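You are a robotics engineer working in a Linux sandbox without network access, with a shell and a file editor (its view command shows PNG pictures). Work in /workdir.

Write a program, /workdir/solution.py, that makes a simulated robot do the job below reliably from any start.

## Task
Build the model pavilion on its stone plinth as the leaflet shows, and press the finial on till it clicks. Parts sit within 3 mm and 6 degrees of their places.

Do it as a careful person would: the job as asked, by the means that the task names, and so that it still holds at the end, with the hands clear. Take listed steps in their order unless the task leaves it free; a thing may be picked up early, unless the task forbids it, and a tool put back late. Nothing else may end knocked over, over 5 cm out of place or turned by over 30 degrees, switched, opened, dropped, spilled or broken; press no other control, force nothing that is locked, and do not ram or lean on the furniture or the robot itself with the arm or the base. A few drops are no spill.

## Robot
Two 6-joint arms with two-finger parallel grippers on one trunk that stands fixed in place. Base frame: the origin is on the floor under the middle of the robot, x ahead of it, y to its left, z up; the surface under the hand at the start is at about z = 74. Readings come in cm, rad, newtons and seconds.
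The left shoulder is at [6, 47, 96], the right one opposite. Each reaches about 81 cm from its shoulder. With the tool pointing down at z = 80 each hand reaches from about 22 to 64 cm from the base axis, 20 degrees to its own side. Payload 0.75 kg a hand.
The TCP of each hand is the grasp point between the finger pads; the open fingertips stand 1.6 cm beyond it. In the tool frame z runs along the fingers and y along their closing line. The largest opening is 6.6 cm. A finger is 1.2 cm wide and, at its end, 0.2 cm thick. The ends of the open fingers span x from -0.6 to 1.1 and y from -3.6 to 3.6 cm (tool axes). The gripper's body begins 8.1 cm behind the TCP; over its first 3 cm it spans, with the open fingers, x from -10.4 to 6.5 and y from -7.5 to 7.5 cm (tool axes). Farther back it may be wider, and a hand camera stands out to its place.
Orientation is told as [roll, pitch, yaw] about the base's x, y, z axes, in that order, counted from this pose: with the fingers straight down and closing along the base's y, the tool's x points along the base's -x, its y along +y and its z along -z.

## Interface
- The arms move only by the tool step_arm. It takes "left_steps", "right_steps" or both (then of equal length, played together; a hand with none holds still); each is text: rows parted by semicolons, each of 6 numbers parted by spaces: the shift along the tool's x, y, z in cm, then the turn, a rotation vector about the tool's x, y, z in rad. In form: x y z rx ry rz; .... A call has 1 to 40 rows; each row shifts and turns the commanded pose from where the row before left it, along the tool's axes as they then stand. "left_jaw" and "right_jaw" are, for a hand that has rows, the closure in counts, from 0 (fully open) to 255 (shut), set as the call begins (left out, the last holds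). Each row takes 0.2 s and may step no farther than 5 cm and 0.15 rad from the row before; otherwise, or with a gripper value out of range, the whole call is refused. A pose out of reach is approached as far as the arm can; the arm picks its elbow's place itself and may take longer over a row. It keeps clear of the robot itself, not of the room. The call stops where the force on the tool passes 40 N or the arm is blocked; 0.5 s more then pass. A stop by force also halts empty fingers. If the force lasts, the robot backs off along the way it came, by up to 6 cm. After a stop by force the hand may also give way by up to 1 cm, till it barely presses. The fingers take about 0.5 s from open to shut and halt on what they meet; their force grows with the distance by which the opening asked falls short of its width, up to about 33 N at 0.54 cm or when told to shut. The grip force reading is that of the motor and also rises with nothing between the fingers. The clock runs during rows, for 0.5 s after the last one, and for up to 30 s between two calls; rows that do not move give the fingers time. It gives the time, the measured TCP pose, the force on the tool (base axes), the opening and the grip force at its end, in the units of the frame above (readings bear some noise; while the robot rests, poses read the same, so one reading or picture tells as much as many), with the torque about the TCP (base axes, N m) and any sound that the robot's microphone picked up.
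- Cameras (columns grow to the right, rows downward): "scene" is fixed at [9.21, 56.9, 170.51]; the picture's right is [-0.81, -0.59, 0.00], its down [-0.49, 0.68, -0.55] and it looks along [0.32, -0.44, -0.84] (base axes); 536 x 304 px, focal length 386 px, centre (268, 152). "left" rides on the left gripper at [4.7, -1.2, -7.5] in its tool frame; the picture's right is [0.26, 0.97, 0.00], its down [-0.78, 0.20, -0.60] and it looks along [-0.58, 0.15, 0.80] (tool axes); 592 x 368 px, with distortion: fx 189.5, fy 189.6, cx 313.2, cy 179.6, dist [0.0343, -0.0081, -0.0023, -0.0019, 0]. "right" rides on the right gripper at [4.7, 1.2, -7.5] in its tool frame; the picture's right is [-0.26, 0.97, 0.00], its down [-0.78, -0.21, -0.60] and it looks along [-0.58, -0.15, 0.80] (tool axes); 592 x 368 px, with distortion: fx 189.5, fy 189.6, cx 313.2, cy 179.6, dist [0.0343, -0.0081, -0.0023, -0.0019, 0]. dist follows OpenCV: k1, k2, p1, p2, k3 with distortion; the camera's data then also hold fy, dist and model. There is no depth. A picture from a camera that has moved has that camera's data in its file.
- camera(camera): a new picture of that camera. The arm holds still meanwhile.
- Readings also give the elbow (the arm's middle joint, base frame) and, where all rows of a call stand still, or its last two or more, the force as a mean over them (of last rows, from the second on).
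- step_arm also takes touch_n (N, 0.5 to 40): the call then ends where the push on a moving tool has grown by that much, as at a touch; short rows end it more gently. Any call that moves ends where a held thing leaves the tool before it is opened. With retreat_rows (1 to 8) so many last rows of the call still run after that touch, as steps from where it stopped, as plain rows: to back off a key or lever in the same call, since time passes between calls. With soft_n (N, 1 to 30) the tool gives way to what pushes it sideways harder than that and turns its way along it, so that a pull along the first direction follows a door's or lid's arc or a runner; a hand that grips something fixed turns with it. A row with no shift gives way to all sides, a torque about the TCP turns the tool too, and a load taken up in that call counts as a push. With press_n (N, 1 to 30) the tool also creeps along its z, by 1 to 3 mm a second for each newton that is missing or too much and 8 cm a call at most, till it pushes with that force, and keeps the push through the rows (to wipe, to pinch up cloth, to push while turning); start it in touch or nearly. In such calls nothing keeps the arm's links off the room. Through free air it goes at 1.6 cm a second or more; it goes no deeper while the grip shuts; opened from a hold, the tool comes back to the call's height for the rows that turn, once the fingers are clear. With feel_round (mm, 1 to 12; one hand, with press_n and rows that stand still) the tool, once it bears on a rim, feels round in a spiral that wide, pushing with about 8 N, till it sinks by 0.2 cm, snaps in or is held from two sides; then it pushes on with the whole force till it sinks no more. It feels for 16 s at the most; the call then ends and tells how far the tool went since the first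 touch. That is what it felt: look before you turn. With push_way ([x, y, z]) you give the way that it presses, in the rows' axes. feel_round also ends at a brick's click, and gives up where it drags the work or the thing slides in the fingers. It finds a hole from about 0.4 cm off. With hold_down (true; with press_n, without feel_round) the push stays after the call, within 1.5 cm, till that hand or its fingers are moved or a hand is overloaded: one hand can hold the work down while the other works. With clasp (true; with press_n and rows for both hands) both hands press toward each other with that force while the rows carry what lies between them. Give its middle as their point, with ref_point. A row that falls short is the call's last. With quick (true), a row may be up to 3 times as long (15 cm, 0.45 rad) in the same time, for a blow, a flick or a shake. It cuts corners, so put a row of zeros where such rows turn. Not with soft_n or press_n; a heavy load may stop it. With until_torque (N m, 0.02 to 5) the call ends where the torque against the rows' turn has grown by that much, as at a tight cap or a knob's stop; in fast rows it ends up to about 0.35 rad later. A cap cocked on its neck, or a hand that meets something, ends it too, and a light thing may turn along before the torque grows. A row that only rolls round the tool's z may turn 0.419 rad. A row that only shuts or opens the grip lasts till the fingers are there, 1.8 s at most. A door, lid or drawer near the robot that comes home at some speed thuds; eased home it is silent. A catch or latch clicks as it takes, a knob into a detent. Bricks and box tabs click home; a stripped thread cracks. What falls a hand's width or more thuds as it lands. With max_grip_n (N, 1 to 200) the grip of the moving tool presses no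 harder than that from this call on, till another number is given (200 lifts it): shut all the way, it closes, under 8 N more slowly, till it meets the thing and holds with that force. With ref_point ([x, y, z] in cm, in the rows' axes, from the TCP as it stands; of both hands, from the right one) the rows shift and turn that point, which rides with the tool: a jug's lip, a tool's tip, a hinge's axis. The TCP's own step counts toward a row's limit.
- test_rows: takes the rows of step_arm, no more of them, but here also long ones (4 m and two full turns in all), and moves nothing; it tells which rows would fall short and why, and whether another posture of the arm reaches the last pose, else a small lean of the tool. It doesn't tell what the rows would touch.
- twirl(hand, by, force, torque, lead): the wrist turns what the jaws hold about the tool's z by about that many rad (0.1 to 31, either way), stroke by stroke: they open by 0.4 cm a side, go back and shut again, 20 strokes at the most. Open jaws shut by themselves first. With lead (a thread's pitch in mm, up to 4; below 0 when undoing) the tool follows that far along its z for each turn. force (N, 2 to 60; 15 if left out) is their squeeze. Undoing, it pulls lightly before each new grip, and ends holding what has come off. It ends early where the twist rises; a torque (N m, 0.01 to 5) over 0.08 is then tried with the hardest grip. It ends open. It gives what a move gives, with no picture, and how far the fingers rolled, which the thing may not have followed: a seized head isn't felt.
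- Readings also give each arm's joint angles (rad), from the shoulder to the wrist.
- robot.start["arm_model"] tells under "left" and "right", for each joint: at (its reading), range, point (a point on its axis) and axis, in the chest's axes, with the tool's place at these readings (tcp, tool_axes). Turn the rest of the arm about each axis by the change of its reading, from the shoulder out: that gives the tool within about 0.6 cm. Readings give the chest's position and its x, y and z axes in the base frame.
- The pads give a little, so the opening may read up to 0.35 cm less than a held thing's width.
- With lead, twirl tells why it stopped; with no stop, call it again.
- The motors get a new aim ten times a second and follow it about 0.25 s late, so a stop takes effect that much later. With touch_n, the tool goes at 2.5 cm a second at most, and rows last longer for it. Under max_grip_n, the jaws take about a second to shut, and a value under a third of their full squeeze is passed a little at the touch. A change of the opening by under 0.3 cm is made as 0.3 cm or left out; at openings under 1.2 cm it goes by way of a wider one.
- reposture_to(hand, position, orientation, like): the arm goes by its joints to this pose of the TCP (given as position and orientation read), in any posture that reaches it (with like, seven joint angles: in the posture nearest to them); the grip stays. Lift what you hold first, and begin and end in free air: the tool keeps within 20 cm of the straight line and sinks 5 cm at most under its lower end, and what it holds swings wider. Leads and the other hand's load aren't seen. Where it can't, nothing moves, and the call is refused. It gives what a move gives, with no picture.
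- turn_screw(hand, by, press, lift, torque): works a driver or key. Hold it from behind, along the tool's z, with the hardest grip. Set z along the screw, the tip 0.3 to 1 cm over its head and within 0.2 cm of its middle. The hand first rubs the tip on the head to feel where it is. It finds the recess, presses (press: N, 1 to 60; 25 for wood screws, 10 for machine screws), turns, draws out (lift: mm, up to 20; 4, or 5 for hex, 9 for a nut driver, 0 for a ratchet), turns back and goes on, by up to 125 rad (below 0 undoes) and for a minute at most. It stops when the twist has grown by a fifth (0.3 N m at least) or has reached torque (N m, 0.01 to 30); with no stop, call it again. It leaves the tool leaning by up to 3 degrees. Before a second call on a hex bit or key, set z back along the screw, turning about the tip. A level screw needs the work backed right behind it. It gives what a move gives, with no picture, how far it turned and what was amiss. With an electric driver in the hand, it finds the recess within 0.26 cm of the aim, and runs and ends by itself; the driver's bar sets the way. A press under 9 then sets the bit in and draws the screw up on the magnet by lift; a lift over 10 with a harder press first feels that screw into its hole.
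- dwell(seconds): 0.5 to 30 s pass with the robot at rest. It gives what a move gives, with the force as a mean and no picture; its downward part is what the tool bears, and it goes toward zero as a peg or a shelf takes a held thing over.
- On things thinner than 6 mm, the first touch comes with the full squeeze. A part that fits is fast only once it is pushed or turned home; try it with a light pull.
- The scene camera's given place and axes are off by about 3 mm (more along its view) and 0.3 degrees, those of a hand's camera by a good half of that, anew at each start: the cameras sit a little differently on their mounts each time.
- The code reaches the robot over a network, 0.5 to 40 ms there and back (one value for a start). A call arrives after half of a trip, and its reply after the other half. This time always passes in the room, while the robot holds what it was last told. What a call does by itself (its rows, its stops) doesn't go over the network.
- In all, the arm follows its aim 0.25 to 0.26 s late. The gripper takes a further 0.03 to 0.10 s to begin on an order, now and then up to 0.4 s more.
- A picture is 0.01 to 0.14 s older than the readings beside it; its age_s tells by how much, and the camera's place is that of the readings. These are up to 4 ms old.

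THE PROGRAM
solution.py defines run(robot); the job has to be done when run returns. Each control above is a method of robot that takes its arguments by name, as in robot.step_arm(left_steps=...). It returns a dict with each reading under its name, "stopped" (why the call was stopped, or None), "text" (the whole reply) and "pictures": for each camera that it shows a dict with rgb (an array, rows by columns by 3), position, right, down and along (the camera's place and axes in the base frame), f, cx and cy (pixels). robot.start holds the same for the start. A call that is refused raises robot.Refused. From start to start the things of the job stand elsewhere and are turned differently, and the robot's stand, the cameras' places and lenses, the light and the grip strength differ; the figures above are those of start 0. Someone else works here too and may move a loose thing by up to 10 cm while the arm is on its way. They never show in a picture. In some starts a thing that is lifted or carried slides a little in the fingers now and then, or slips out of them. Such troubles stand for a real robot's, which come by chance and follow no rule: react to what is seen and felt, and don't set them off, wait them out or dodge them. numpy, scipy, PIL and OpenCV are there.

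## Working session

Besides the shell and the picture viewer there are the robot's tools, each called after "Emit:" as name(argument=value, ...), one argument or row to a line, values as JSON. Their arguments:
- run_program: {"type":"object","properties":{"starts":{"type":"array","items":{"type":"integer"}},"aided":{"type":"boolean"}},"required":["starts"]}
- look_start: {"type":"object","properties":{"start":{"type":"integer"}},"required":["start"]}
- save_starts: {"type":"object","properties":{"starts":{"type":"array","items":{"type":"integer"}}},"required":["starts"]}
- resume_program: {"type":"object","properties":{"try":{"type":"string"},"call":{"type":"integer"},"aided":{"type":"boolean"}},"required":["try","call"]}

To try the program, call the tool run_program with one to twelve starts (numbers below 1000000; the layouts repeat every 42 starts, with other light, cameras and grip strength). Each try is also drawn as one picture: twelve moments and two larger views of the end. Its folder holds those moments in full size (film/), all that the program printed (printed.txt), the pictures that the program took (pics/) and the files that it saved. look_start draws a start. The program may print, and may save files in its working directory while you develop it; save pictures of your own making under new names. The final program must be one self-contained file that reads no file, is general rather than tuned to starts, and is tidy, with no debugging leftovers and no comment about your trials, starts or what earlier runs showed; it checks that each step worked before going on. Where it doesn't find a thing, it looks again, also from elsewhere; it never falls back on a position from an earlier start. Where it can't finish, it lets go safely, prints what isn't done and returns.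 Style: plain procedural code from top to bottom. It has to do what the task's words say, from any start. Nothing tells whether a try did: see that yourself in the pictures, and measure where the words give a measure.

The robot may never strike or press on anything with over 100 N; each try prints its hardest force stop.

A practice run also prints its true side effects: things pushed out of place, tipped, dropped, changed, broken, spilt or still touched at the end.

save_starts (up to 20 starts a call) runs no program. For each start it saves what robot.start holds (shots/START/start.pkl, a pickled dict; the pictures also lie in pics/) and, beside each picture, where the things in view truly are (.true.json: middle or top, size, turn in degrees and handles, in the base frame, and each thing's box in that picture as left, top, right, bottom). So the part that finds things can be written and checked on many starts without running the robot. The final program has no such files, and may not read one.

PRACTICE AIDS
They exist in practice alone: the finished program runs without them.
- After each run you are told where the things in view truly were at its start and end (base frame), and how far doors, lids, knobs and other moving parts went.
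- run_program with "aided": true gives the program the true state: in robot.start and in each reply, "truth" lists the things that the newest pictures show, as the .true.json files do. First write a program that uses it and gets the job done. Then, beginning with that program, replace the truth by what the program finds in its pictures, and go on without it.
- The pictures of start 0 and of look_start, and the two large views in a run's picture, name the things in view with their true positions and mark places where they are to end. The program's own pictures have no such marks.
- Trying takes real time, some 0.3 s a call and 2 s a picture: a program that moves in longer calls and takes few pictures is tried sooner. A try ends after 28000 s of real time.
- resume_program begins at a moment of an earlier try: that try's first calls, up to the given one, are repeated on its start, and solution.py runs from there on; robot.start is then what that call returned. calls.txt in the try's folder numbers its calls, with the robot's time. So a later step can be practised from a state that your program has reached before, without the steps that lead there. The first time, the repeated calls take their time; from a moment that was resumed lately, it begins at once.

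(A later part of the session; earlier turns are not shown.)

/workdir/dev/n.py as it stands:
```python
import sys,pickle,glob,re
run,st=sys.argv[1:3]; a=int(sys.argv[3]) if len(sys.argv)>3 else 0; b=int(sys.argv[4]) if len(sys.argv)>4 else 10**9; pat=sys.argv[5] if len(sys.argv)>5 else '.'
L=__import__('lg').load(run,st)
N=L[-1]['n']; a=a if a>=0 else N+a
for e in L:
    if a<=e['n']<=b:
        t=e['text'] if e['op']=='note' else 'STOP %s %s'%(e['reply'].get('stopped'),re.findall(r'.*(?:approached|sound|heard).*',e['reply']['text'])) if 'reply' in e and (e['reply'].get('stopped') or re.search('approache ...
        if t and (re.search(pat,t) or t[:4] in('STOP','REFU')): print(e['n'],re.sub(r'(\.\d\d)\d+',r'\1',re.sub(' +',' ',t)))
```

Emit:
run_program(
  starts=[140,141,143,148,149,150,151,153,154,155,156,158],
  aided=true,
)

```text
start 140: the program ran to its end; ended at 1704 s after 1080 calls; force stops 0; side effects: none; picture: runs/045_start140/film.png
truly, at the start (base frame, cm): stone plinth middle [39.3, -9.1, 75.2], turned 55.0 degrees; pavilion column middle [32.5, 28.8, 80.2], turned -86.0 degrees; pavilion column middle [32.9, 23.2, 80.2], turned -86.0 degrees; pavilion column middle [26.9, 28.4, 80.2], turned -86.0 degrees; pavilion column middle [27.3, 22.8, 80.2], turned -86.0 degrees; pavilion railing middle [30.5, 17.8, 77.1], turned 4.0 degrees; pavilion railing middle [30.8, 13.3, 77.1], turned 4.0 degrees; pavilion railing middle [31.2, 8.8, 77.1], turned 4.0 degrees; model table middle [61.7, 19.3, 75.9], turned 143.0 degrees; pavilion beam middle [36.2, 38.4, 74.7], turned -43.0 degrees; pavilion beam middle [39.9, 13.7, 74.7], turned -96.0 degrees; pavilion beam middle [46.4, 22.1, 74.7], turned -108.0 degrees; pavilion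 beam middle [55.6, 19.7, 74.7], turned -84.0 degrees; large pavilion roof middle [44.9, -33.4, 76.6], turned -88.0 degrees; pavilion lantern middle [22.8, -44.3, 75.9], turned 4.0 degrees; small pavilion roof middle [24.5, -34.1, 76.7], turned -79.0 degrees
truly, at the end (base frame, cm): stone plinth middle [39.3, -9.1, 75.2], turned 55.0 degrees; pavilion column middle [30.7, -9.9, 80.7], turned -38.0 degrees; pavilion column middle [37.0, -0.8, 80.7], turned 129.0 degrees; pavilion railing middle [35.2, -13.0, 77.7], turned 145.0 degrees; pavilion railing middle [33.9, -5.3, 77.7], turned 55.0 degrees; model table middle [38.4, -8.5, 77.5], turned 36.0 degrees; pavilion beam middle [41.6, -3.9, 85.9], turned 145.0 degrees; large pavilion roof middle [38.6, -8.4, 88.5], turned -125.0 degrees; pavilion lantern middle [38.6, -8.4, 92.2], turned 145.0 degrees; small pavilion roof middle [38.7, -8.4, 96.1], turned 145.0 degrees; roof finial middle [38.7, -8.4, 99.7], turned 159.0 degrees
The pavilion is built.
calls 1080 pictures 240 cpu 155 real 2190

start 141: the program ran to its end; ended at 1731 s after 1198 calls; force stops 0; side effects: none; picture: runs/045_start141/film.png
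truly, at the start (base frame, cm): 
truly, at the end (base frame, cm): stone plinth middle [33.8, -12.4, 75.2], turned 13.0 degrees; pavilion column middle [27.0, -7.2, 80.7], turned -63.0 degrees; pavilion column middle [29.5, -17.9, 80.7], turned 13.0 degrees; pavilion column middle [37.7, -4.7, 80.7], turned 165.0 degrees; pavilion railing middle [28.2, -12.6, 77.7], turned 103.0 degrees; pavilion railing middle [32.3, -6.0, 77.7], turned 13.0 degrees; large pavilion roof middle [33.8, -11.4, 88.5], turned -77.0 degrees; pavilion lantern middle [33.7, -11.3, 92.2], turned -167.0 degrees; small pavilion roof middle [33.7, -11.3, 96.1], turned -77.0 degrees; roof finial middle [33.7, -11.3, 99.7], turned 161.0 degrees
The pavilion is built.
calls 1198 pictures 253 cpu 160 real 2341

start 143: the program ran to its end; ended at 2146 s after 1257 calls; force stops 0; side effects: none; picture: runs/045_start143/film.png
truly, at the start (base frame, cm): stone plinth middle [48.8, -4.9, 75.2], turned -163.0 degrees; pavilion column middle [41.1, 34.6, 80.2], turned -96.0 degrees; pavilion column middle [40.6, 29.0, 80.2], turned -96.0 degrees; pavilion column middle [35.6, 35.2, 80.2], turned -96.0 degrees; pavilion column middle [35.0, 29.6, 80.2], turned -96.0 degrees; pavilion railing middle [37.2, 24.2, 77.1], turned -6.0 degrees; pavilion railing middle [36.8, 19.7, 77.1], turned -6.0 degrees; pavilion railing middle [36.3, 15.2, 77.1], turned -6.0 degrees; model table middle [62.3, 11.5, 75.9], turned 47.0 degrees; pavilion beam middle [48.6, 26.8, 74.7], turned -83.0 degrees; pavilion beam middle [52.9, 26.5, 74.7], turned 91.0 degrees; pavilion beam middle [66.8, 23.7, 74.7], turned -79.0 degrees; pavilion beam middle [58.2, 26.9, 74.7], turned -82.0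 degrees; large pavilion roof middle [56.0, -28.0, 76.6], turned -8.0 degrees; pavilion lantern middle [41.6, -26.5, 75.9], turned 153.0 degrees; small pavilion roof middle [50.0, -48.6, 76.7], turned -94.0 degrees
truly, at the end (base frame, cm): stone plinth middle [48.9, -4.9, 75.2], turned -164.0 degrees; pavilion column middle [56.0, -9.7, 80.7], turned -86.0 degrees; pavilion column middle [42.4, -2.2, 80.7], turned 136.0 degrees; pavilion column middle [45.5, -12.8, 80.7], turned 107.0 degrees; pavilion column middle [52.9, 0.9, 80.7], turned 152.0 degrees; pavilion railing middle [44.0, -7.6, 77.7], turned 106.0 degrees; pavilion railing middle [50.7, -11.3, 77.7], turned 17.0 degrees; pavilion railing middle [54.5, -4.5, 77.7], turned -74.0 degrees; model table middle [49.3, -6.0, 77.5], turned 159.0 degrees; pavilion beam middle [44.0, -7.5, 85.9], turned -74.0 degrees; pavilion beam middle [54.5, -4.4, 85.8], turned -74.0 degrees; large pavilion roof middle [49.2, -6.0, 88.4], turned -73.0 degrees; pavilion lantern middle [49.3, -6.0, 92.1], turned -163.0 degrees; small pavilion roof middle [49.3, -5.9, 96.1], turned -73.0 degrees; roof finial middle [49.3, -5.9, 99.7], turned -175.0 degrees; parts holder middle [37.2, 25.3, 74.9], turned -96.0 degrees
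The pavilion is built.
calls 1257 pictures 279 cpu 180 real 2679

start 148: the program ran to its end; ended at 1938 s after 1285 calls; force stops 0; side effects: none; picture: runs/045_start148/film.png
truly, at the start (base frame, cm): 
truly, at the end (base frame, cm): stone plinth middle [43.6, -8.0, 75.2], turned 147.0 degrees; pavilion column middle [44.7, -16.5, 80.7], turned 119.0 degrees; pavilion column middle [35.4, -10.5, 80.7], turned -6.0 degrees; pavilion railing middle [40.1, -13.5, 77.7], turned 147.0 degrees; large pavilion roof middle [43.2, -8.8, 88.5], turned 57.0 degrees; pavilion lantern middle [43.2, -8.7, 92.2], turned 57.0 degrees; small pavilion roof middle [43.1, -8.7, 96.1], turned 57.0 degrees; roof finial middle [43.1, -8.7, 99.7], turned 159.0 degrees
The pavilion is built.
calls 1285 pictures 280 cpu 201 real 2648

start 149: the program ran to its end; ended at 1690 s after 1127 calls; force stops 0; side effects: none; picture: runs/045_start149/film.png
truly, at the start (base frame, cm): 
truly, at the end (base frame, cm): 
RuntimeError('slot takes too long') (2352, 'f')
calls 1127 pictures 262 cpu 263 real 2437

start 150: the program ran to its end; ended at 1833 s after 1151 calls; force stops 0; side effects: none; picture: runs/045_start150/film.png
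truly, at the start (base frame, cm): 
truly, at the end (base frame, cm): stone plinth middle [38.1, -6.0, 75.2], turned -167.0 degrees; pavilion column middle [34.3, -13.7, 80.7], turned 163.0 degrees; pavilion column middle [31.7, -3.0, 80.7], turned 134.0 degrees; pavilion column middle [45.0, -11.1, 80.7], turned -19.0 degrees; pavilion column middle [42.5, -0.5, 80.7], turned 134.0 degrees; pavilion railing middle [33.0, -8.4, 77.7], turned 104.0 degrees; pavilion railing middle [39.5, -12.4, 77.7], turned -167.0 degrees; pavilion railing middle [43.7, -5.8, 77.7], turned -77.0 degrees; model table middle [38.3, -7.0, 77.5], turned 32.0 degrees; pavilion beam middle [43.8, -5.8, 85.9], turned -77.0 degrees; pavilion beam middle [33.0, -8.3, 85.9], turned -77.0 degrees; large pavilion roof middle [38.5, -7.1, 88.5], turned -167.0 degrees; pavilion lantern middle [38.5, -7.2, 92.2], turned 103.0 degrees; small pavilion roof middle [38.5, -7.1, 96.1], turned 14.0 degrees; roof finial middle [38.5, -7.1, 99.7], turned -74.0 degrees; parts holder middle [38.6, 22.1, 74.9], turned -94.0 degrees
The pavilion is built.
calls 1151 pictures 246 cpu 159 real 2307

start 151: the program ran to its end; ended at 1995 s after 1200 calls; force stops 0; side effects: none; picture: runs/045_start151/film.png
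truly, at the start (base frame, cm): 
truly, at the end (base frame, cm): stone plinth middle [40.0, -3.1, 75.2], turned -94.0 degrees; pavilion column middle [46.1, -9.1, 80.7], turned -2.0 degrees; pavilion column middle [36.0, 2.7, 80.7], turned -141.0 degrees; pavilion column middle [35.2, -8.3, 80.7], turned -35.0 degrees; pavilion railing middle [40.6, -8.7, 77.7], turned -4.0 degrees; pavilion railing middle [46.5, -3.6, 77.7], turned 86.0 degrees; model table middle [41.1, -3.3, 77.5], turned -152.0 degrees; pavilion beam middle [41.5, 2.3, 85.9], turned -4.0 degrees; pavilion beam middle [40.6, -8.7, 85.9], turned -4.0 degrees; large pavilion roof middle [41.1, -3.3, 88.5], turned -95.0 degrees; pavilion lantern middle [41.2, -3.2, 92.2], turned 175.0 degrees; small pavilion roof middle [41.2, -3.2, 96.1], turned 85.0 degrees; roof finial middle [41.2, -3.2, 99.7], turned -179.0 degrees
The pavilion is built.
calls 1200 pictures 269 cpu 158 real 2356

start 153: the program ran to its end; ended at 1890 s after 1167 calls; force stops 0; side effects: none; picture: runs/045_start153/film.png
truly, at the start (base frame, cm): 
truly, at the end (base frame, cm): stone plinth middle [34.1, -8.3, 75.2], turned 118.0 degrees; pavilion column middle [35.4, -1.3, 80.7], turned 57.0 degrees; pavilion column middle [25.7, -6.6, 80.7], turned 133.0 degrees; pavilion railing middle [28.4, -11.5, 77.7], turned 118.0 degrees; pavilion railing middle [30.6, -4.0, 77.7], turned -152.0 degrees; pavilion railing middle [35.8, -13.7, 77.7], turned 28.0 degrees; model table middle [33.1, -8.8, 77.5], turned -17.0 degrees; large pavilion roof middle [33.2, -8.9, 88.5], turned -61.0 degrees; pavilion lantern middle [33.3, -8.9, 92.2], turned -151.0 degrees; small pavilion roof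 middle [33.3, -9.0, 96.1], turned 119.0 degrees; roof finial middle [33.3, -9.0, 99.7], turned -70.0 degrees
The pavilion is built.
calls 1167 pictures 261 cpu 169 real 2335

start 154: the program ran to its end; ended at 1753 s after 1145 calls; force stops 0; side effects: none; picture: runs/045_start154/film.png
truly, at the start (base frame, cm): 
truly, at the end (base frame, cm): stone plinth middle [43.4, 2.8, 75.2], turned -41.0 degrees; pavilion column middle [51.9, 4.2, 80.7], turned 140.0 degrees; pavilion column middle [44.7, -4.1, 80.7], turned 125.0 degrees; pavilion column middle [36.4, 3.1, 80.7], turned -116.0 degrees; pavilion column middle [43.6, 11.4, 80.7], turned 18.0 degrees; pavilion railing middle [48.3, 0.0, 77.7], turned 49.0 degrees; pavilion railing middle [40.0, 7.2, 77.7], turned 49.0 degrees; pavilion railing middle [47.7, 7.8, 77.7], turned -41.0 degrees; model table middle [44.1, 3.6, 77.5], turned -154.0 degrees; pavilion beam middle [40.5, -0.6, 85.9], turned 139.0 degrees; large pavilion roof middle [44.3, 3.6, 88.5], turned -131.0 degrees; pavilion lantern middle [44.3, 3.6, 92.1], turned -41.0 degrees; small pavilion roof middle [44.2, 3.6, 96.1], turned 49.0 degrees; roof finial middle [44.2, 3.6, 99.7], turned 179.0 degrees; parts holder middle [32.4, 35.9, 74.9], turned -101.0 degrees
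The pavilion is built.
calls 1145 pictures 248 cpu 161 real 2263

start 155: the program ran to its end; ended at 1869 s after 1143 calls; force stops 0; side effects: none; picture: runs/045_start155/film.png
truly, at the start (base frame, cm): 
truly, at the end (base frame, cm): stone plinth middle [46.9, -1.8, 75.2], turned -85.0 degrees; pavilion column middle [54.0, -6.6, 80.7], turned -74.0 degrees; pavilion column middle [42.0, 3.3, 80.7], turned -145.0 degrees; pavilion column middle [43.0, -7.7, 80.7], turned 10.0 degrees; pavilion column middle [52.9, 4.3, 80.7], turned 156.0 degrees; pavilion railing middle [48.4, -7.2, 77.7], turned 5.0 degrees; pavilion railing middle [53.4, -1.2, 77.7], turned 95.0 degrees; pavilion railing middle [47.4, 3.8, 77.7], turned 6.0 degrees; model table middle [47.9, -1.7, 77.5], turned -19.0 degrees; large pavilion roof middle [48.1, -1.6, 88.5], turned 6.0 degrees; pavilion lantern middle [48.1, -1.6, 92.1], turned -83.0 degrees; small pavilion roof middle [48.1, -1.6, 96.1], turned 7.0 degrees; roof finial middle [48.1, -1.6, 99.7], turned 171.0 degrees
The pavilion is built.
calls 1143 pictures 255 cpu 194 real 2440

start 156: the program ran to its end; ended at 1815 s after 1115 calls; force stops 0; side effects: none; picture: runs/045_start156/film.png
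truly, at the start (base frame, cm): 
truly, at the end (base frame, cm): stone plinth middle [36.8, -4.4, 75.2], turned -100.0 degrees; pavilion column middle [33.5, 1.9, 80.7], turned 33.0 degrees; pavilion column middle [42.3, -10.9, 80.7], turned 33.0 degrees; pavilion column middle [31.5, -9.0, 80.7], turned 34.0 degrees; pavilion railing middle [38.9, 0.9, 77.7], turned 169.0 degrees; large pavilion roof middle [38.0, -4.6, 88.5], turned -101.0 degrees; pavilion lantern middle [38.0, -4.6, 92.2], turned -101.0 degrees; small pavilion roof middle [38.0, -4.6, 96.1], turned -101.0 degrees; roof finial middle [38.0, -4.6, 99.7], turned 180.0 degrees
The pavilion is built.
calls 1115 pictures 247 cpu 151 real 2254

start 158: the program ran to its end; ended at 1685 s after 1091 calls; force stops 0; side effects: none; picture: runs/045_start158/film.png
truly, at the start (base frame, cm): 
truly, at the end (base frame, cm): stone plinth middle [37.8, -7.9, 75.2], turned 82.0 degrees; pavilion column middle [30.5, -12.4, 80.7], turned 130.0 degrees; pavilion column middle [41.5, -13.9, 80.7], turned -143.0 degrees; pavilion column middle [32.1, -1.5, 80.7], turned 82.0 degrees; pavilion railing middle [31.3, -6.9, 77.7], turned -98.0 degrees; pavilion railing middle [37.4, -2.3, 77.7], turned -8.0 degrees; large pavilion roof middle [36.8, -7.7, 88.5], turned -99.0 degrees; small pavilion roof middle [36.7, -7.6, 96.1], turned -99.0 degrees; roof finial middle [36.7, -7.6, 99.7], turned 179.0 degrees
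The pavilion is built.
calls 1091 pictures 235 cpu 160 real 2208
```

```bash
cd /workdir/dev; python3 s.py 045 | sed 's/[0-9]*:/:/g' | cut -c1-330
```

```text
140| ta:pv. ra:pwss. ra:pwss. ra:pwss. co:pv^v. co:pv. co:phv^v. co:pv. be:phv. be:pv. be:pwv.n be:pwv.n la:pv. la:pv. sm:pv. fi:pv<snap>_. 
141| ta:pv. ra:pwss. ra:pwss. ra:phw^w^w^w^wI.wss. co:pv^v. co:pv. co:pv. co:pv. be:pv. be:phv. be:pwv.n be:pwv.n la:pv. la:pv. sm:pv. fi:pv<snap>_. 
143| ta:LPkpv. ra:pwss. ra:phws. ra:pwsws. co:pv. co:phv. co:pv. co:phv. be:phv. be:phv. be:pwv.n be:phw^w^wv.n la:p!kpv. la:pv. sm:pv. fi:pv<snap>_. 
148| ta:pv. ra:phwss. ra:pw^w^w^w^wI.hwss. ra:phwss. co:pv. co:pv. co:phv. co:pv. be:pv. be:pv. be:phw^wv.n be:pwv^wv.n la:pv. la:pv. sm:pv. fi:pv<snap>_. 
149| ta:pv. ra:pwss. ra:phwss. ra:phwss. co:pv. co:phv. co:pv. co:phv. be:phv. pHHHHhv^v^v^^^v^^vI.hhv^v^v^v^vI.v^v^v^v^vI.v^v^v^v^vI.HHdLA
150| ta:v_uv_upv. ra:pwss.n ra:phws. ra:pws. co:pv. co:pv. co:pv. co:pv. be:pv. be:phv. be:pwv.n be:Lkpwv.n la:pv. la:pv. sm:pv. fi:pv<snap>_. 
151| ta:!kpv. ra:pwss. ra:pwss. ra:phws. co:pv. co:pv. co:pv. co:pv. be:pv. be:Lkpv. be:pwv.n be:Lkphw^wv.n la:pv. la:pv. sm:pv. fi:pv<snap>_. 
153| ta:pv. ra:pwss. ra:pwss. ra:phwss. co:pv^v. co:pv. co:pv. co:pv. be:LPkpv. be:pv. be:pwv.n be:Lkphwv.n la:pv. la:pv. sm:pv. fi:pv<snap>_. 
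154| ta:pv^v. ra:phw^wss. ra:pwss. ra:pwss. co:pv. co:pv^v. co:pv. co:pv. be:pv. be:pv. be:phwvv.n be:pwv.n la:pv. la:pv^v. sm:pv. fi:pv<snap>_. 
155| ta:pv. ra:pwss. ra:pw^w^ws. ra:phwss. co:pv. co:phv. co:pv. co:pv. be:LPkpv. be:phv. be:pwv.n be:phwv.n la:pv. la:pv. sm:pv. fi:pv<snap>_. 
156| ta:pv. ra:pwss. ra:pwss. ra:pwss. co:pv^^v. co:pv^v. co:pv. co:pv. be:pv. be:pv. be:pwv.n be:phwv.n la:pv. la:!kpv. sm:pv. fi:pv<snap>_. 
158| ta:pv. ra:pws. ra:pwss. ra:phw^ws. co:pv. co:pv. co:pv. co:pv^v. be:pv. be:pv. be:pwv.n be:pHhwv.n la:pv. la:pv. sm:pv. fi:pv<snap>_. 
```

```bash
cd /workdir/dev && wc -l ../src/* && python3 s.py 045 149 && python3 n.py 045 149 | tail -120 | cut -c1-220
```

```text
   154 ../src/10_head.py
    96 ../src/20_solids.py
   156 ../src/30_parts.py
   238 ../src/40_vision.py
   316 ../src/50_motion.py
   363 ../src/60_search.py
   168 ../src/70_grasps.py
   205 ../src/75_handling.py
   421 ../src/80_steps.py
    74 ../src/85_job.py
   129 ../src/90_run.py
  2320 total
149| ta67:pv. ra105:pwss. ra153:phwss. ra216:phwss. co282:pv. co332:phv. co391:pv. co435:phv. be519:phv. pHHHHhv^v^v^^^v^^vI.hhv^v^v^v^vI.v^v^v^v^vI.v^v^v^v^vI.HHdLA
1050  lower [ 1.25 -1.67 -14.92 6.87 -4.50 1.76] False 0
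1051  lower [ -0.28 0.80 -14.38 5.46 -3.24 1.03] True 0
1052  lower [ 1.01 0.90 -13.46 7.07 -7.76 3.74] True 0
1053  lower [ 0.13 0.73 -12.03 7.14 -9.45 1.78] True 0
1054  lower [ 0.56 1.01 -12.06 8.64 -10.48 0.48] True 1
1055  lower [ -0.32 0.40 -9.88 9.55 -16.6 -0.09] True 0
1056  lower [ -0.42 0.56 -7.44 8.81 -15.44 -1.41] True 0
1057  lower [ -0.23 0.60 -3.77 7.27 -11.41 -2.09] True 0
1058 lower[1042] right [0.1 0.1 0.02] 1.30 0.06 [-0.01 0.01] -> None 0.1s
1060  trial 2 [0.40 0.81 0.90] [2.31 0.31 0.25] 1.83
1060  trial 3 [0.32 0.80 0.89 ] [2.25 0.38 0.36] 1.72
1060  trial 4 [0.41 0.80 0.89] [2.30 0.32 0.39 ] 1.82
1060  trial 5 [0.23 0.80 0.88] [2.50 0.47 0.42] 1.60
1060  trial 6 [0.40 0.81 0.90] [2.32 0.30 0.25] 1.83
1060  trial 7 [0.14 0.80 0.90] [1.79 0.30 0.38] 1.60
1060  trial 8 [0.40 0.81 0.90] [2.31 0.31 0.25] 1.83
1060  trial 9 [0.40 0.81 0.90] [2.31 0.30 0.25] 1.83
1060 measure[1058] -> [0.4 0.81 0.9 ] 3.8s
1060  height 1.41 [ -0.02 0.88 2.20 -79.34 202.41 7.32]
1060  insert 1 True 0. [ 0.31 0.82 -2.20 3.18 217.38 -7.32]
1060 insert[975] right beam@ -> False 42.4s
1061 glide[1060] right -> True 0.0s
1062 glide[1061] right -> True 0.0s
1062 seat[965] right beam@ -> None 44.7s
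1062  move_on [3.96 3.05 inf]
1064 travel[1062] left [ 0. -0.35 1.75 0. 1.45 0. ] -> True 0.0s
1067 travel[1062] right [0.41 0.61 1.57 1.08 1.7 2.44] -> True 0.1s
1068  trial 2 [0.26 1. ] [0.95 0. ] 1.14
1068  trial 3 [0.14 1. ] [0.51 0. ] 1.05
1068  trial 4 [0.29 1. ] [1.64 0. ] 1.11
1068  trial 5 [0.18 1. ] [0.97 0. ] 1.05
1068  trial 6 [0.14 1. ] [0.77 0. ] 1.03
1068  trial 7 [0.10 1. ] [3.09 0. ] 0.80
1068  trial 8 [0.31 1. ] [1.39 0. ] 1.15
1068  trial 9 [0.20 1. ] [0.87 0. ] 1.08
1068  trial 10 [0.24 1. ] [0.14 0. ] 1.18
1068  trial 11 [0.23 1. ] [0.68 0. ] 1.12
1068  trial 12 [0.39 1. ] [1.25 0. ] 1.23
1068 measure[1067] -> [0.39 1. ] 0.2s
1068  grip [0. 0. 0. 0. 0. 0.]
1070 travel[1068] left [-1.13 0.45 1.29 0.09 0.87 0.31] 6.60 -> True 0.0s
1072  trial 2 [0.31 1. 1. ] [1.73 0. 4.38] 1.77
1072  trial 3 [0.18 1. 1. ] [0.62 0. 3.48] 1.81
1072  trial 4 [0.19 1. 1. ] [0.64 0. 3.35] 1.82
1072  trial 5 [0.09 1. 1. ] [4.56 0. 0.17] 1.66
1072  trial 6 [0.29 1. 1. ] [2.55 0. 3.36] 1.77
1072  trial 7 [0.2 1. 1. ] [2.06 0. 3.38] 1.71
1072  trial 8 [0.2 1. 1. ] [3.98 0. 2.99] 1.59
1072  trial 9 [0.08 1. 1. ] [4.98 0. 2.47] 1.43
1072  trial 10 [0.31 1. 1. ] [1.72 0. 4.37] 1.77
1072  trial 11 [0.22 1. 1. ] [1.84 0. 1.53] 1.90
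1072  trial 12 [0.25 1. 1. ] [3.11 0. 2.87] 1.72
1072 measure[1070] -> [0.29 1. 1. ] 0.6s
1072 hand_over[1062] right -> False 1.5s
1072  move_on [5.44 3.55 inf]
1074 travel[1072] left [ 0. -0.35 1.75 0. 1.45 0. ] -> True 0.0s
1076 travel[1072] right [ 1.15 0.67 1.17 -0.63 1.03 2.25] -> True 0.1s
1077  trial 2 [0.37 1. ] [4.72 0. ] 0.94
1077  trial 3 [0.18 1. ] [1.48 0. ] 1.01
1077  trial 4 [0.30 1. ] [2.81 0. ] 1.02
1077  trial 5 [0.22 1. ] [1.02 0. ] 1.09
1077  trial 6 [0.28 1. ] [1.60 0. ] 1.10
1077  trial 7 [0.31 1. ] [1.72 0. ] 1.12
1077  trial 8 [0.29 1. ] [4.43 0. ] 0.89
1077  trial 9 [0.18 1. ] [1.20 0. ] 1.03
1077  trial 10 [0.32 1. ] [3.55 0. ] 0.98
1077  trial 11 [0.16 1. ] [1.53 0. ] 0.99
1077  trial 12 [0.28 1. ] [1.85 0. ] 1.09
1077 measure[1076] -> [0.31 1. ] 0.3s
1077  grip [0. 0. 0. 0. 0. 0.]
1079 travel[1077] left [-0.47 0.86 1.1 -0.9 1.62 1.7 ] 6.60 -> True 0.0s
1081  trial 2 [0.30 1. 1. ] [1.89 0. 3.08] 1.85
1081  trial 3 [0.25 1. 1. ] [2.09 0. 1.75] 1.89
1081  trial 4 [0.25 1. 1. ] [1.92 0. 2.33] 1.86
1081  trial 5 [0.25 1. 1. ] [2.00 0. 2.90] 1.81
1081  trial 6 [0.28 1. 1. ] [1.79 0. 3.06] 1.84
1081  trial 7 [0.29 1. 1. ] [1.64 0. 2.82] 1.88
1081  trial 8 [0.29 1. 1. ] [1.67 0. 2.28] 1.92
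1081  trial 9 [0.21 1. 1. ] [1.63 0. 1.50] 1.90
1081  trial 10 [0.25 1. 1. ] [1.46 0. 1.31] 1.97
1081  trial 11 [0.21 1. 1. ] [1.74 0. 0.82] 1.96
1081  trial 12 [0.30 1. 1. ] [1.90 0. 3.08] 1.85
1081  trial 13 [0.14 1. 1. ] [2.71 0. 1.21] 1.77
1081 measure[1079] -> [0.25 1. 1. ] 0.7s
1081 hand_over[1072] right -> False 1.8s
1081  move_on [5.00 4.05 inf]
1083 travel[1081] left [ 0. -0.35 1.75 0. 1.45 0. ] -> True 0.0s
1086 travel[1081] right [ 0.57 0.68 1.78 -1.9 0.51 -0.84] -> True 0.1s
1087  trial 2 [0.31 1. ] [2.84 0. ] 1.03
1087  trial 3 [0.30 1. ] [1.06 0. ] 1.17
1087  trial 4 [0.19 1. ] [2.21 0. ] 0.96
1087  trial 5 [0.34 1. ] [1.26 0. ] 1.19
1087  trial 6 [0.35 1. ] [1.82 0. ] 1.16
1087  trial 7 [0.27 1. ] [1.29 0. ] 1.12
1087  trial 8 [0.28 1. ] [1.47 0. ] 1.11
1087  trial 9 [0.49 1. ] [3.43 0. ] 1.16
1087  trial 10 [0.42 1. ] [2.70 0. ] 1.15
1087  trial 11 [0.26 1. ] [1.52 0. ] 1.08
1087 measure[1086] -> [0.32 1. ] 0.2s
1087  grip [0. 0. 0. 0. 0. 0.]
1090 glide[1087] right 0.30 -> True 0.0s
1091 glide[1090] right 0.30 -> True 0.0s
1093 glide[1092] right -> True 0.0s
1094 glide[1093] right -> True 0.0s
1094 let_go[1091] right 3.18 -> None 0.0s
1094 put_down[1081] right -> True 0.4s
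1094 lose[1094] beam@[ 58. -24. 77.] -> None 0.0s
1094 set_aside[1081] right -> None 0.4s
1096 travel[1094] right [ 0. -0.35 1.75 0. 1.45 0. ] -> True 0.0s
1098 travel[1094] left [-1.23 1.04 0.78 0.87 0.68 -2.54] 6.60 -> True 0.1s
1101 travel[1099] left [-0.9 0.99 0.79 -0.71 0.36 -0.12] 6.60 -> True 0.1s
1104 travel[1102] left [-0.9 0.9 0.87 -0.02 0.52 0.93] 6.60 -> True 0.0s
1107 travel[1105] left [ 0. -0.35 1.75 0. 1.45 0. ] -> True 0.0s
1109 travel[1105] right [ 0.35 0.32 2.33 2.69 0.68 -2.57] 6.60 -> True 0.0s
1113 travel[1110] right [ 1.17 0.62 1.97 -1.41 1.51 -1.75] 6.60 -> True 0.1s
1117 travel[1114] right [ 0.62 0.86 0.51 -0.15 1.77 2.61] 6.60 -> True 0.1s
1118 find_in[1118] [6] beam@[ 58. -24. 77.] [18] 18 -> (beam@[ 56.1 -24.2 73.9] 0.66) 4.3s
1121 travel[1118] right [ 0.2 0.94 0.8 0.5 1.56 -2.85] 6.60 -> True 0.0s
1124 travel[1122] right [ 0.62 0.46 2.2 -2.48 0.69 -2.12] 6.60 -> True 0.0s
1127 f:2352 < play:728 < travel:842 < g:2379 < views_around:1219 < close_views:1301 < seek:1314 < g:2379 < fill:2168 < g:2379 < <genexpr>:2289 < build:2289 < run:2316 < run:2389 RuntimeError('slot takes too long')
```

```bash
cd /workdir/dev && python3 n.py 045 149 519 720 | grep -v trial | grep -v ' lower \[' | cut -c1-200
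```

```text
519  inspect column 0.89 [ 0.12 0.08 -0.21] 0.23
519  inspect column 0.92 [-0.14 0.13 -0.24] 0.27
519  inspect column 0.84 [ 0.01 0.16 -0.18] 0.22
519  inspect column 0.83 [ 0.09 0.08 -0.07 ] 0.08
519  inspect railing 0.72 [ 0.23 -0.66 -0.01] 0.05
519  inspect railing 0.74 [-0.46 0.20 0.08] 0.12
519  inspect railing 0.76 [ 0.24 0.57 -0.15] 0.19
519  inspect table 0.78 [-0.31 -0.27 0.23 ] 0.34
519 look_over[494] [3] -> [0] 2.0s
519 nudge[519] beam@[51.9 23.1 75.4] beam@ -> False 0.0s
519 nudge[519] beam@[65.5 24.1 75.4] beam@ -> False 0.0s
519 nudge[519] beam@[47. 30.2 74. ] beam@ -> False 0.0s
519 nudge[519] beam@[30. 35.2 74. ] beam@ -> False 0.0s
519 plan_for[519] [4] 0.00 -> plan(2.35 left beam@[47. 30.2 74. ]) 0.1s
521 travel[519] right [ 0. -0.35 1.75 0. 1.45 0. ] -> True 0.0s
523 travel[519] left [ 0.19 0.58 1.9 -0.86 1.06 2.36] 6.60 -> True 0.0s
524 measure[523] -> [0.74 1. ] 0.1s
525 glide[524] left 0.60 3.20 -> True 0.0s
526 glide[525] left 0.30 -> True 0.0s
527 glide[526] left 0.17 -> True 0.0s
528 close_on[524] left beam@[47. 30.4 74. ] -> True 0.0s
529 glide[528] left -> True 0.0s
530 glide[529] left -> True 0.0s
530 pick_up[519] plan(2.35 left beam@[47.2 30.4 76.9]) -> True 0.1s
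530  move_on [inf 2. inf]
532 travel[530] left [-1.33 0.58 1.8 1.64 1.51 -1.18] -> True 0.2s
533 measure[532] -> [0.83 1. ] 0.0s
533  grip [-0.44 -0.78 4.06 5.96 17.71 4.46]
535 travel[533] right [ 0.68 0.57 1.43 1.43 0.82 -0.25] 6.60 -> True 0.0s
537 measure[535] -> [0.82 1. 1. ] 0.1s
538 glide[537] right 0.60 3.20 -> True 0.0s
539 glide[538] right 0.30 -> True 0.0s
540 glide[539] right 0.17 -> True 0.0s
541 close_on[537] right beam@[44.5 9.3 95.5] -> True 0.0s
543 glide[542] left -> True 0.0s
544 glide[543] left -> True 0.0s
544 let_go[541] left 3.21 -> None 0.0s
544 hand_over[530] left -> True 0.9s
544  move_on [0.49 3.30 inf]
546 travel[544] left [ 0. -0.35 1.75 0. 1.45 0. ] -> True 0.0s
548 travel[544] right [ 0.98 0.58 1.24 -0.38 0.95 -2.37] -> True 0.1s
549 measure[548] -> [0.87 1. ] 0.0s
549  grip [ 0.1 -0.06 0.14 1.87 -0.64 -4.62]
550 glide[549] right 0.90 -> True 0.0s
551 glide[550] right 0.30 -> True 0.0s
551 approach[544] right beam@ -> True 0.1s
553 travel[551] left [-0.8 0.43 2.03 -2.67 0.52 0.72] 6.60 -> True 0.0s
553 watch[551] right ([1] .) beam@ -> True 1.2s
555 measure[553] -> [0.88 0.81 0.85] 0.7s
555  height 2.38 [-0.33 0.60 23.74 4.78 -0.01 7.25]
555  insert 1 False 0. [ -0.08 0.68 -23.74 4.43 -1.80 -7.25]
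569 lower[555] right [0.1 0.1 0.02] 1.30 0.06 [0.01 0.01] -> None 0.1s
571 measure[569] -> [0.9 0.76 0.87] 0.7s
571  height 0.08 [ 0.58 0.03 0.72 -5.89 -4.01 -2.02]
571 insert[553] right beam@ -> True 1.4s
573 glide[572] right -> True 0.0s
574 glide[573] right -> True 0.0s
574 let_go[571] right 3.21 -> None 0.0s
576 measure[574] -> [0.93 0.79 0.85] 0.7s
576 check[574] beam@[44.2 -1.3 85.2] beam@ -> None 0.7s
576 seat[544] right beam@ -> None 3.4s
576  height 0.02 [ 0.53 0.15 0.25 8.45 3.42 -4.52]
576 fill[519] beam@ -> True 4.6s
576 nudge[576] beam@[51.9 23.1 75.4] beam@ -> False 0.0s
576 nudge[576] beam@[65.5 24.1 75.4] beam@ -> False 0.0s
576 nudge[576] beam@[30. 35.2 74. ] beam@ -> False 0.0s
576 plan_for[576] [3] 0.00 -> plan(2.00 left beam@[30. 35.2 74. ]) 0.1s
578 travel[576] right [ 0. -0.35 1.75 0. 1.45 0. ] -> True 0.0s
580 travel[576] left [-0.34 0.34 2.03 -0.05 1.02 -0.32] 6.60 -> True 0.0s
581 measure[580] -> [0.61 1. ] 0.1s
582 glide[581] left 0.60 3.20 -> True 0.0s
583 glide[582] left 0.30 -> True 0.0s
584 glide[583] left 0.17 -> True 0.0s
585 close_on[581] left beam@[29.8 36.2 74. ] -> True 0.0s
586 glide[585] left -> True 0.0s
587 glide[586] left -> True 0.0s
587 pick_up[576] plan(2.00 left beam@[29.8 36.2 76.9]) -> True 0.1s
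587  move_on [ inf 1.60 inf]
589 travel[587] left [-0.58 0.68 1.26 -0.68 1.43 0.37] -> True 0.0s
590 measure[589] -> [0.33 1. ] 0.2s
590  grip [0. 0. 0. 0. 0. 0.]
592 travel[590] right [ 1.32 0.61 1.39 -1.05 0.73 -0.55] 6.60 -> True 0.0s
594 measure[592] -> [0.25 1. 1. ] 0.5s
594 hand_over[587] left -> False 1.3s
594  move_on [inf 2.2 inf]
596 travel[594] right [ 0. -0.35 1.75 0. 1.45 0. ] -> True 0.0s
598 travel[594] left [-0.6 0.75 1.14 -0.73 1.38 0.17] -> True 0.0s
599 measure[598] -> [0.33 1. ] 0.2s
599  grip [0. 0. 0. 0. 0. 0.]
601 travel[599] right [ 1.31 0.55 1.57 -1.37 0.75 -0.34] 6.60 -> True 0.0s
603 measure[601] -> [0.33 1. 1. ] 0.4s
603 hand_over[594] left -> False 1.2s
603  move_on [ inf 2.64 inf]
605 travel[603] right [ 0. -0.35 1.75 0. 1.45 0. ] -> True 0.0s
607 travel[603] left [-0.55 0.65 1.67 -1.44 1.16 0.77] -> True 0.0s
608 measure[607] -> [0.29 1. ] 0.2s
608  grip [0. 0. 0. 0. 0. 0.]
610 travel[608] right [ 1.18 0.49 1.39 -0.36 0.85 -1.73] 6.60 -> True 0.0s
612 measure[610] -> [0.28 1. 1. ] 0.5s
612 hand_over[603] left -> False 1.3s
612  move_on [ inf 3.96 inf]
614 travel[612] right [ 0. -0.35 1.75 0. 1.45 0. ] -> True 0.0s
616 travel[612] left [-0.45 0.26 2.11 -1.44 0.8 1.03] -> True 0.0s
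617 measure[616] -> [0.26 1. ] 0.2s
617  grip [0. 0. 0. 0. 0. 0.]
619 travel[617] right [ 1.34 0.65 1.5 -1.62 0.64 2.48] 6.60 -> True 0.0s
621 measure[619] -> [0.33 1. 1. ] 0.4s
621 hand_over[612] left -> False 1.2s
621  move_on [ inf 4.11 inf]
623 travel[621] right [ 0. -0.35 1.75 0. 1.45 0. ] -> True 0.0s
625 travel[621] left [-0.65 0.69 1.33 -1.06 1.24 0.78] -> True 0.0s
626 measure[625] -> [0.2 1. ] 0.2s
626  grip [0. 0. 0. 0. 0. 0.]
628 travel[626] right [ 1.4 0.54 1.48 -1.06 1.08 2.32] 6.60 -> True 0.0s
630 measure[628] -> [0.37 1. 1. ] 0.4s
631 glide[630] right 0.60 2.99 -> True 0.0s
632 glide[631] right 0.30 -> True 0.0s
633 glide[632] right 0.17 -> True 0.0s
634 close_on[630] right beam@[34.7 3. 88.8] -> True 0.0s
636 glide[635] left -> True 0.0s
637 glide[636] left -> True 0.0s
637 let_go[634] left 3.21 -> None 0.0s
637 hand_over[621] left -> True 1.2s
637  move_on [0.15 3.05 inf]
639 travel[637] left [ 0. -0.35 1.75 0. 1.45 0. ] -> True 0.0s
641 travel[637] right [ 0.31 0.78 1.54 1.69 1.45 -0.74] -> True 0.2s
642 measure[641] -> [0.42 1. ] 0.2s
642  grip [0. 0. 0. 0. 0. 0.]
643 glide[642] right 0.90 -> True 0.0s
644 glide[643] right 0.30 -> True 0.0s
644 approach[637] right beam@ -> True 0.4s
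646 travel[644] left [-0.85 0.77 1.08 -0.4 0.52 0.46] 6.60 -> True 0.0s
646 watch[644] right ([1] .) beam@ -> True 1.2s
648 measure[646] -> [0.33 0.77 0.84] 3.3s
648  height 2.28 [ 3.13 0.81 22.54 -9.18 -10.42 2.39]
648  insert 1 False 0. [ -3.21 0.42 -22.54 12.43 6.20 -2.39]
657 lower[648] right [0.1 0.1 0.02] 1.30 0.06 [-0.01 0.01] -> None 0.0s
659 measure[657] -> [0.35 0.78 0.79] 3.7s
659  height 1.34 [ 0.24 1.31 11.78 17.16 -26.31 14.38]
659  insert 1 True 0. [ -0.70 -1.12 -11.78 -6.23 30.79 -14.38]
659  height 1.34 [ 0.24 1.31 11.78 17.16 -26.31 14.38]
659  height 1.34 [ 0.24 1.31 11.78 17.16 -26.31 14.38]
664 glide[659] right 0.18 -> True 0.0s
664 line_up[659] right beam@ -> True 0.0s
666 measure[664] -> [0.36 0.78 0.8 ] 3.6s
666  height 1.47 [ 3.19 1.85 14.35 1.59 -7.23 10.73]
666  insert 1 False 0. [ -3.65 -0.55 -14.35 1.17 7.31 -10.73]
680 lower[666] right [0.1 0.1 0.02] 1.30 0.06 [-0.01 0.01] -> None 0.1s
682 measure[680] -> [0.34 0.74 0.84] 3.8s
682  height 1.36 [ 2.73 0.61 11.07 20.04 -42.76 16.69]
682  insert 1 True 0. [ -2.77 0.43 -11.07 -2.92 47.13 -16.69]
682  height 1.36 [ 2.73 0.61 11.07 20.04 -42.76 16.69]
682  height 1.36 [ 2.73 0.61 11.07 20.04 -42.76 16.69]
684 glide[682] right 0.18 -> True 0.0s
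684 line_up[682] right beam@ -> True 0.0s
686 measure[684] -> [0.37 0.76 0.78] 3.7s
686  height 1.81 [ 2.25 2.16 17.51 -4.21 10.30 -24.79]
686  insert 1 False 0. [ -2.89 -1.17 -17.51 0.13 -11.13 24.79]
694 lower[686] right [0.1 0.1 0.02] 1.30 0.06 [-0.01 0.01] -> None 0.0s
696 measure[694] -> [0.39 0.79 0.83] 3.5s
696  height 1.4 [ 6.74 1.37 13.55 1.77 9.40 -15.86]
696  insert 1 True 0. [ -6.77 1.20 -13.55 -5.11 -8.09 15.86]
696  height 1.4 [ 6.74 1.37 13.55 1.77 9.40 -15.86]
697 glide[696] right -> True 0.0s
697  height 1.99 [ 6.41 1.10 19.37 0.72 12.29 -13.93]
698 glide[697] right 0.30 -> True 0.0s
698 line_up[696] right beam@ -> True 0.0s
700 measure[698] -> [0.38 0.75 0.84] 3.9s
700  height 2.19 [ 3.64 1.51 21.23 -4.62 -16.43 8.46]
700  insert 1 False 0. [ -3.94 -0.06 -21.23 10.37 13.55 -8.46]
700  height 2.19 [ 3.64 1.51 21.23 -4.62 -16.43 8.46]
700  height 2.19 [ 3.64 1.51 21.23 -4.62 -16.43 8.46]
701 glide[700] right 0.30 -> True 0.0s
701 line_up[700] right beam@ -> True 0.0s
703 measure[701] -> [0.41 0.77 0.86] 3.5s
703  height 2.09 [ 4.54 2.03 20.83 -0.47 2.97 -19.80]
703  insert 1 False 0. [ -4.97 -0.20 -20.83 -0.66 -2.93 19.80]
703  height 2.09 [ 4.54 2.03 20.83 -0.47 2.97 -19.80]
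703  height 2.09 [ 4.54 2.03 20.83 -0.47 2.97 -19.80]
704 glide[703] right 0.30 -> True 0.0s
704 line_up[703] right beam@ -> True 0.0s
706 measure[704] -> [0.39 0.75 0.83] 3.3s
706  height 2.06 [ 2.15 -0.17 20.51 -1.56 2.32 4.72]
706  insert 1 False 0. [ -1.92 0.97 -20.51 0.57 -2.73 -4.72]
716 lower[706] right [0.1 0.1 0.02] 1.30 0.06 [-0.01 0.01] -> None 0.1s
718 measure[716] -> [0.42 0.76 0.87] 3.1s
718  height 1.34 [ 0.81 1.73 13.32 6.43 -0.62 18.41]
718  insert 1 True 0. [ -1.39 -1.31 -13.32 -5.74 2.95 -18.41]
718  height 1.34 [ 0.81 1.73 13.32 6.43 -0.62 18.41]
718  height 1.34 [ 0.81 1.73 13.32 6.43 -0.62 18.41]
720 glide[718] right 0.18 -> True 0.0s
720 line_up[718] right beam@ -> True 0.0s
```

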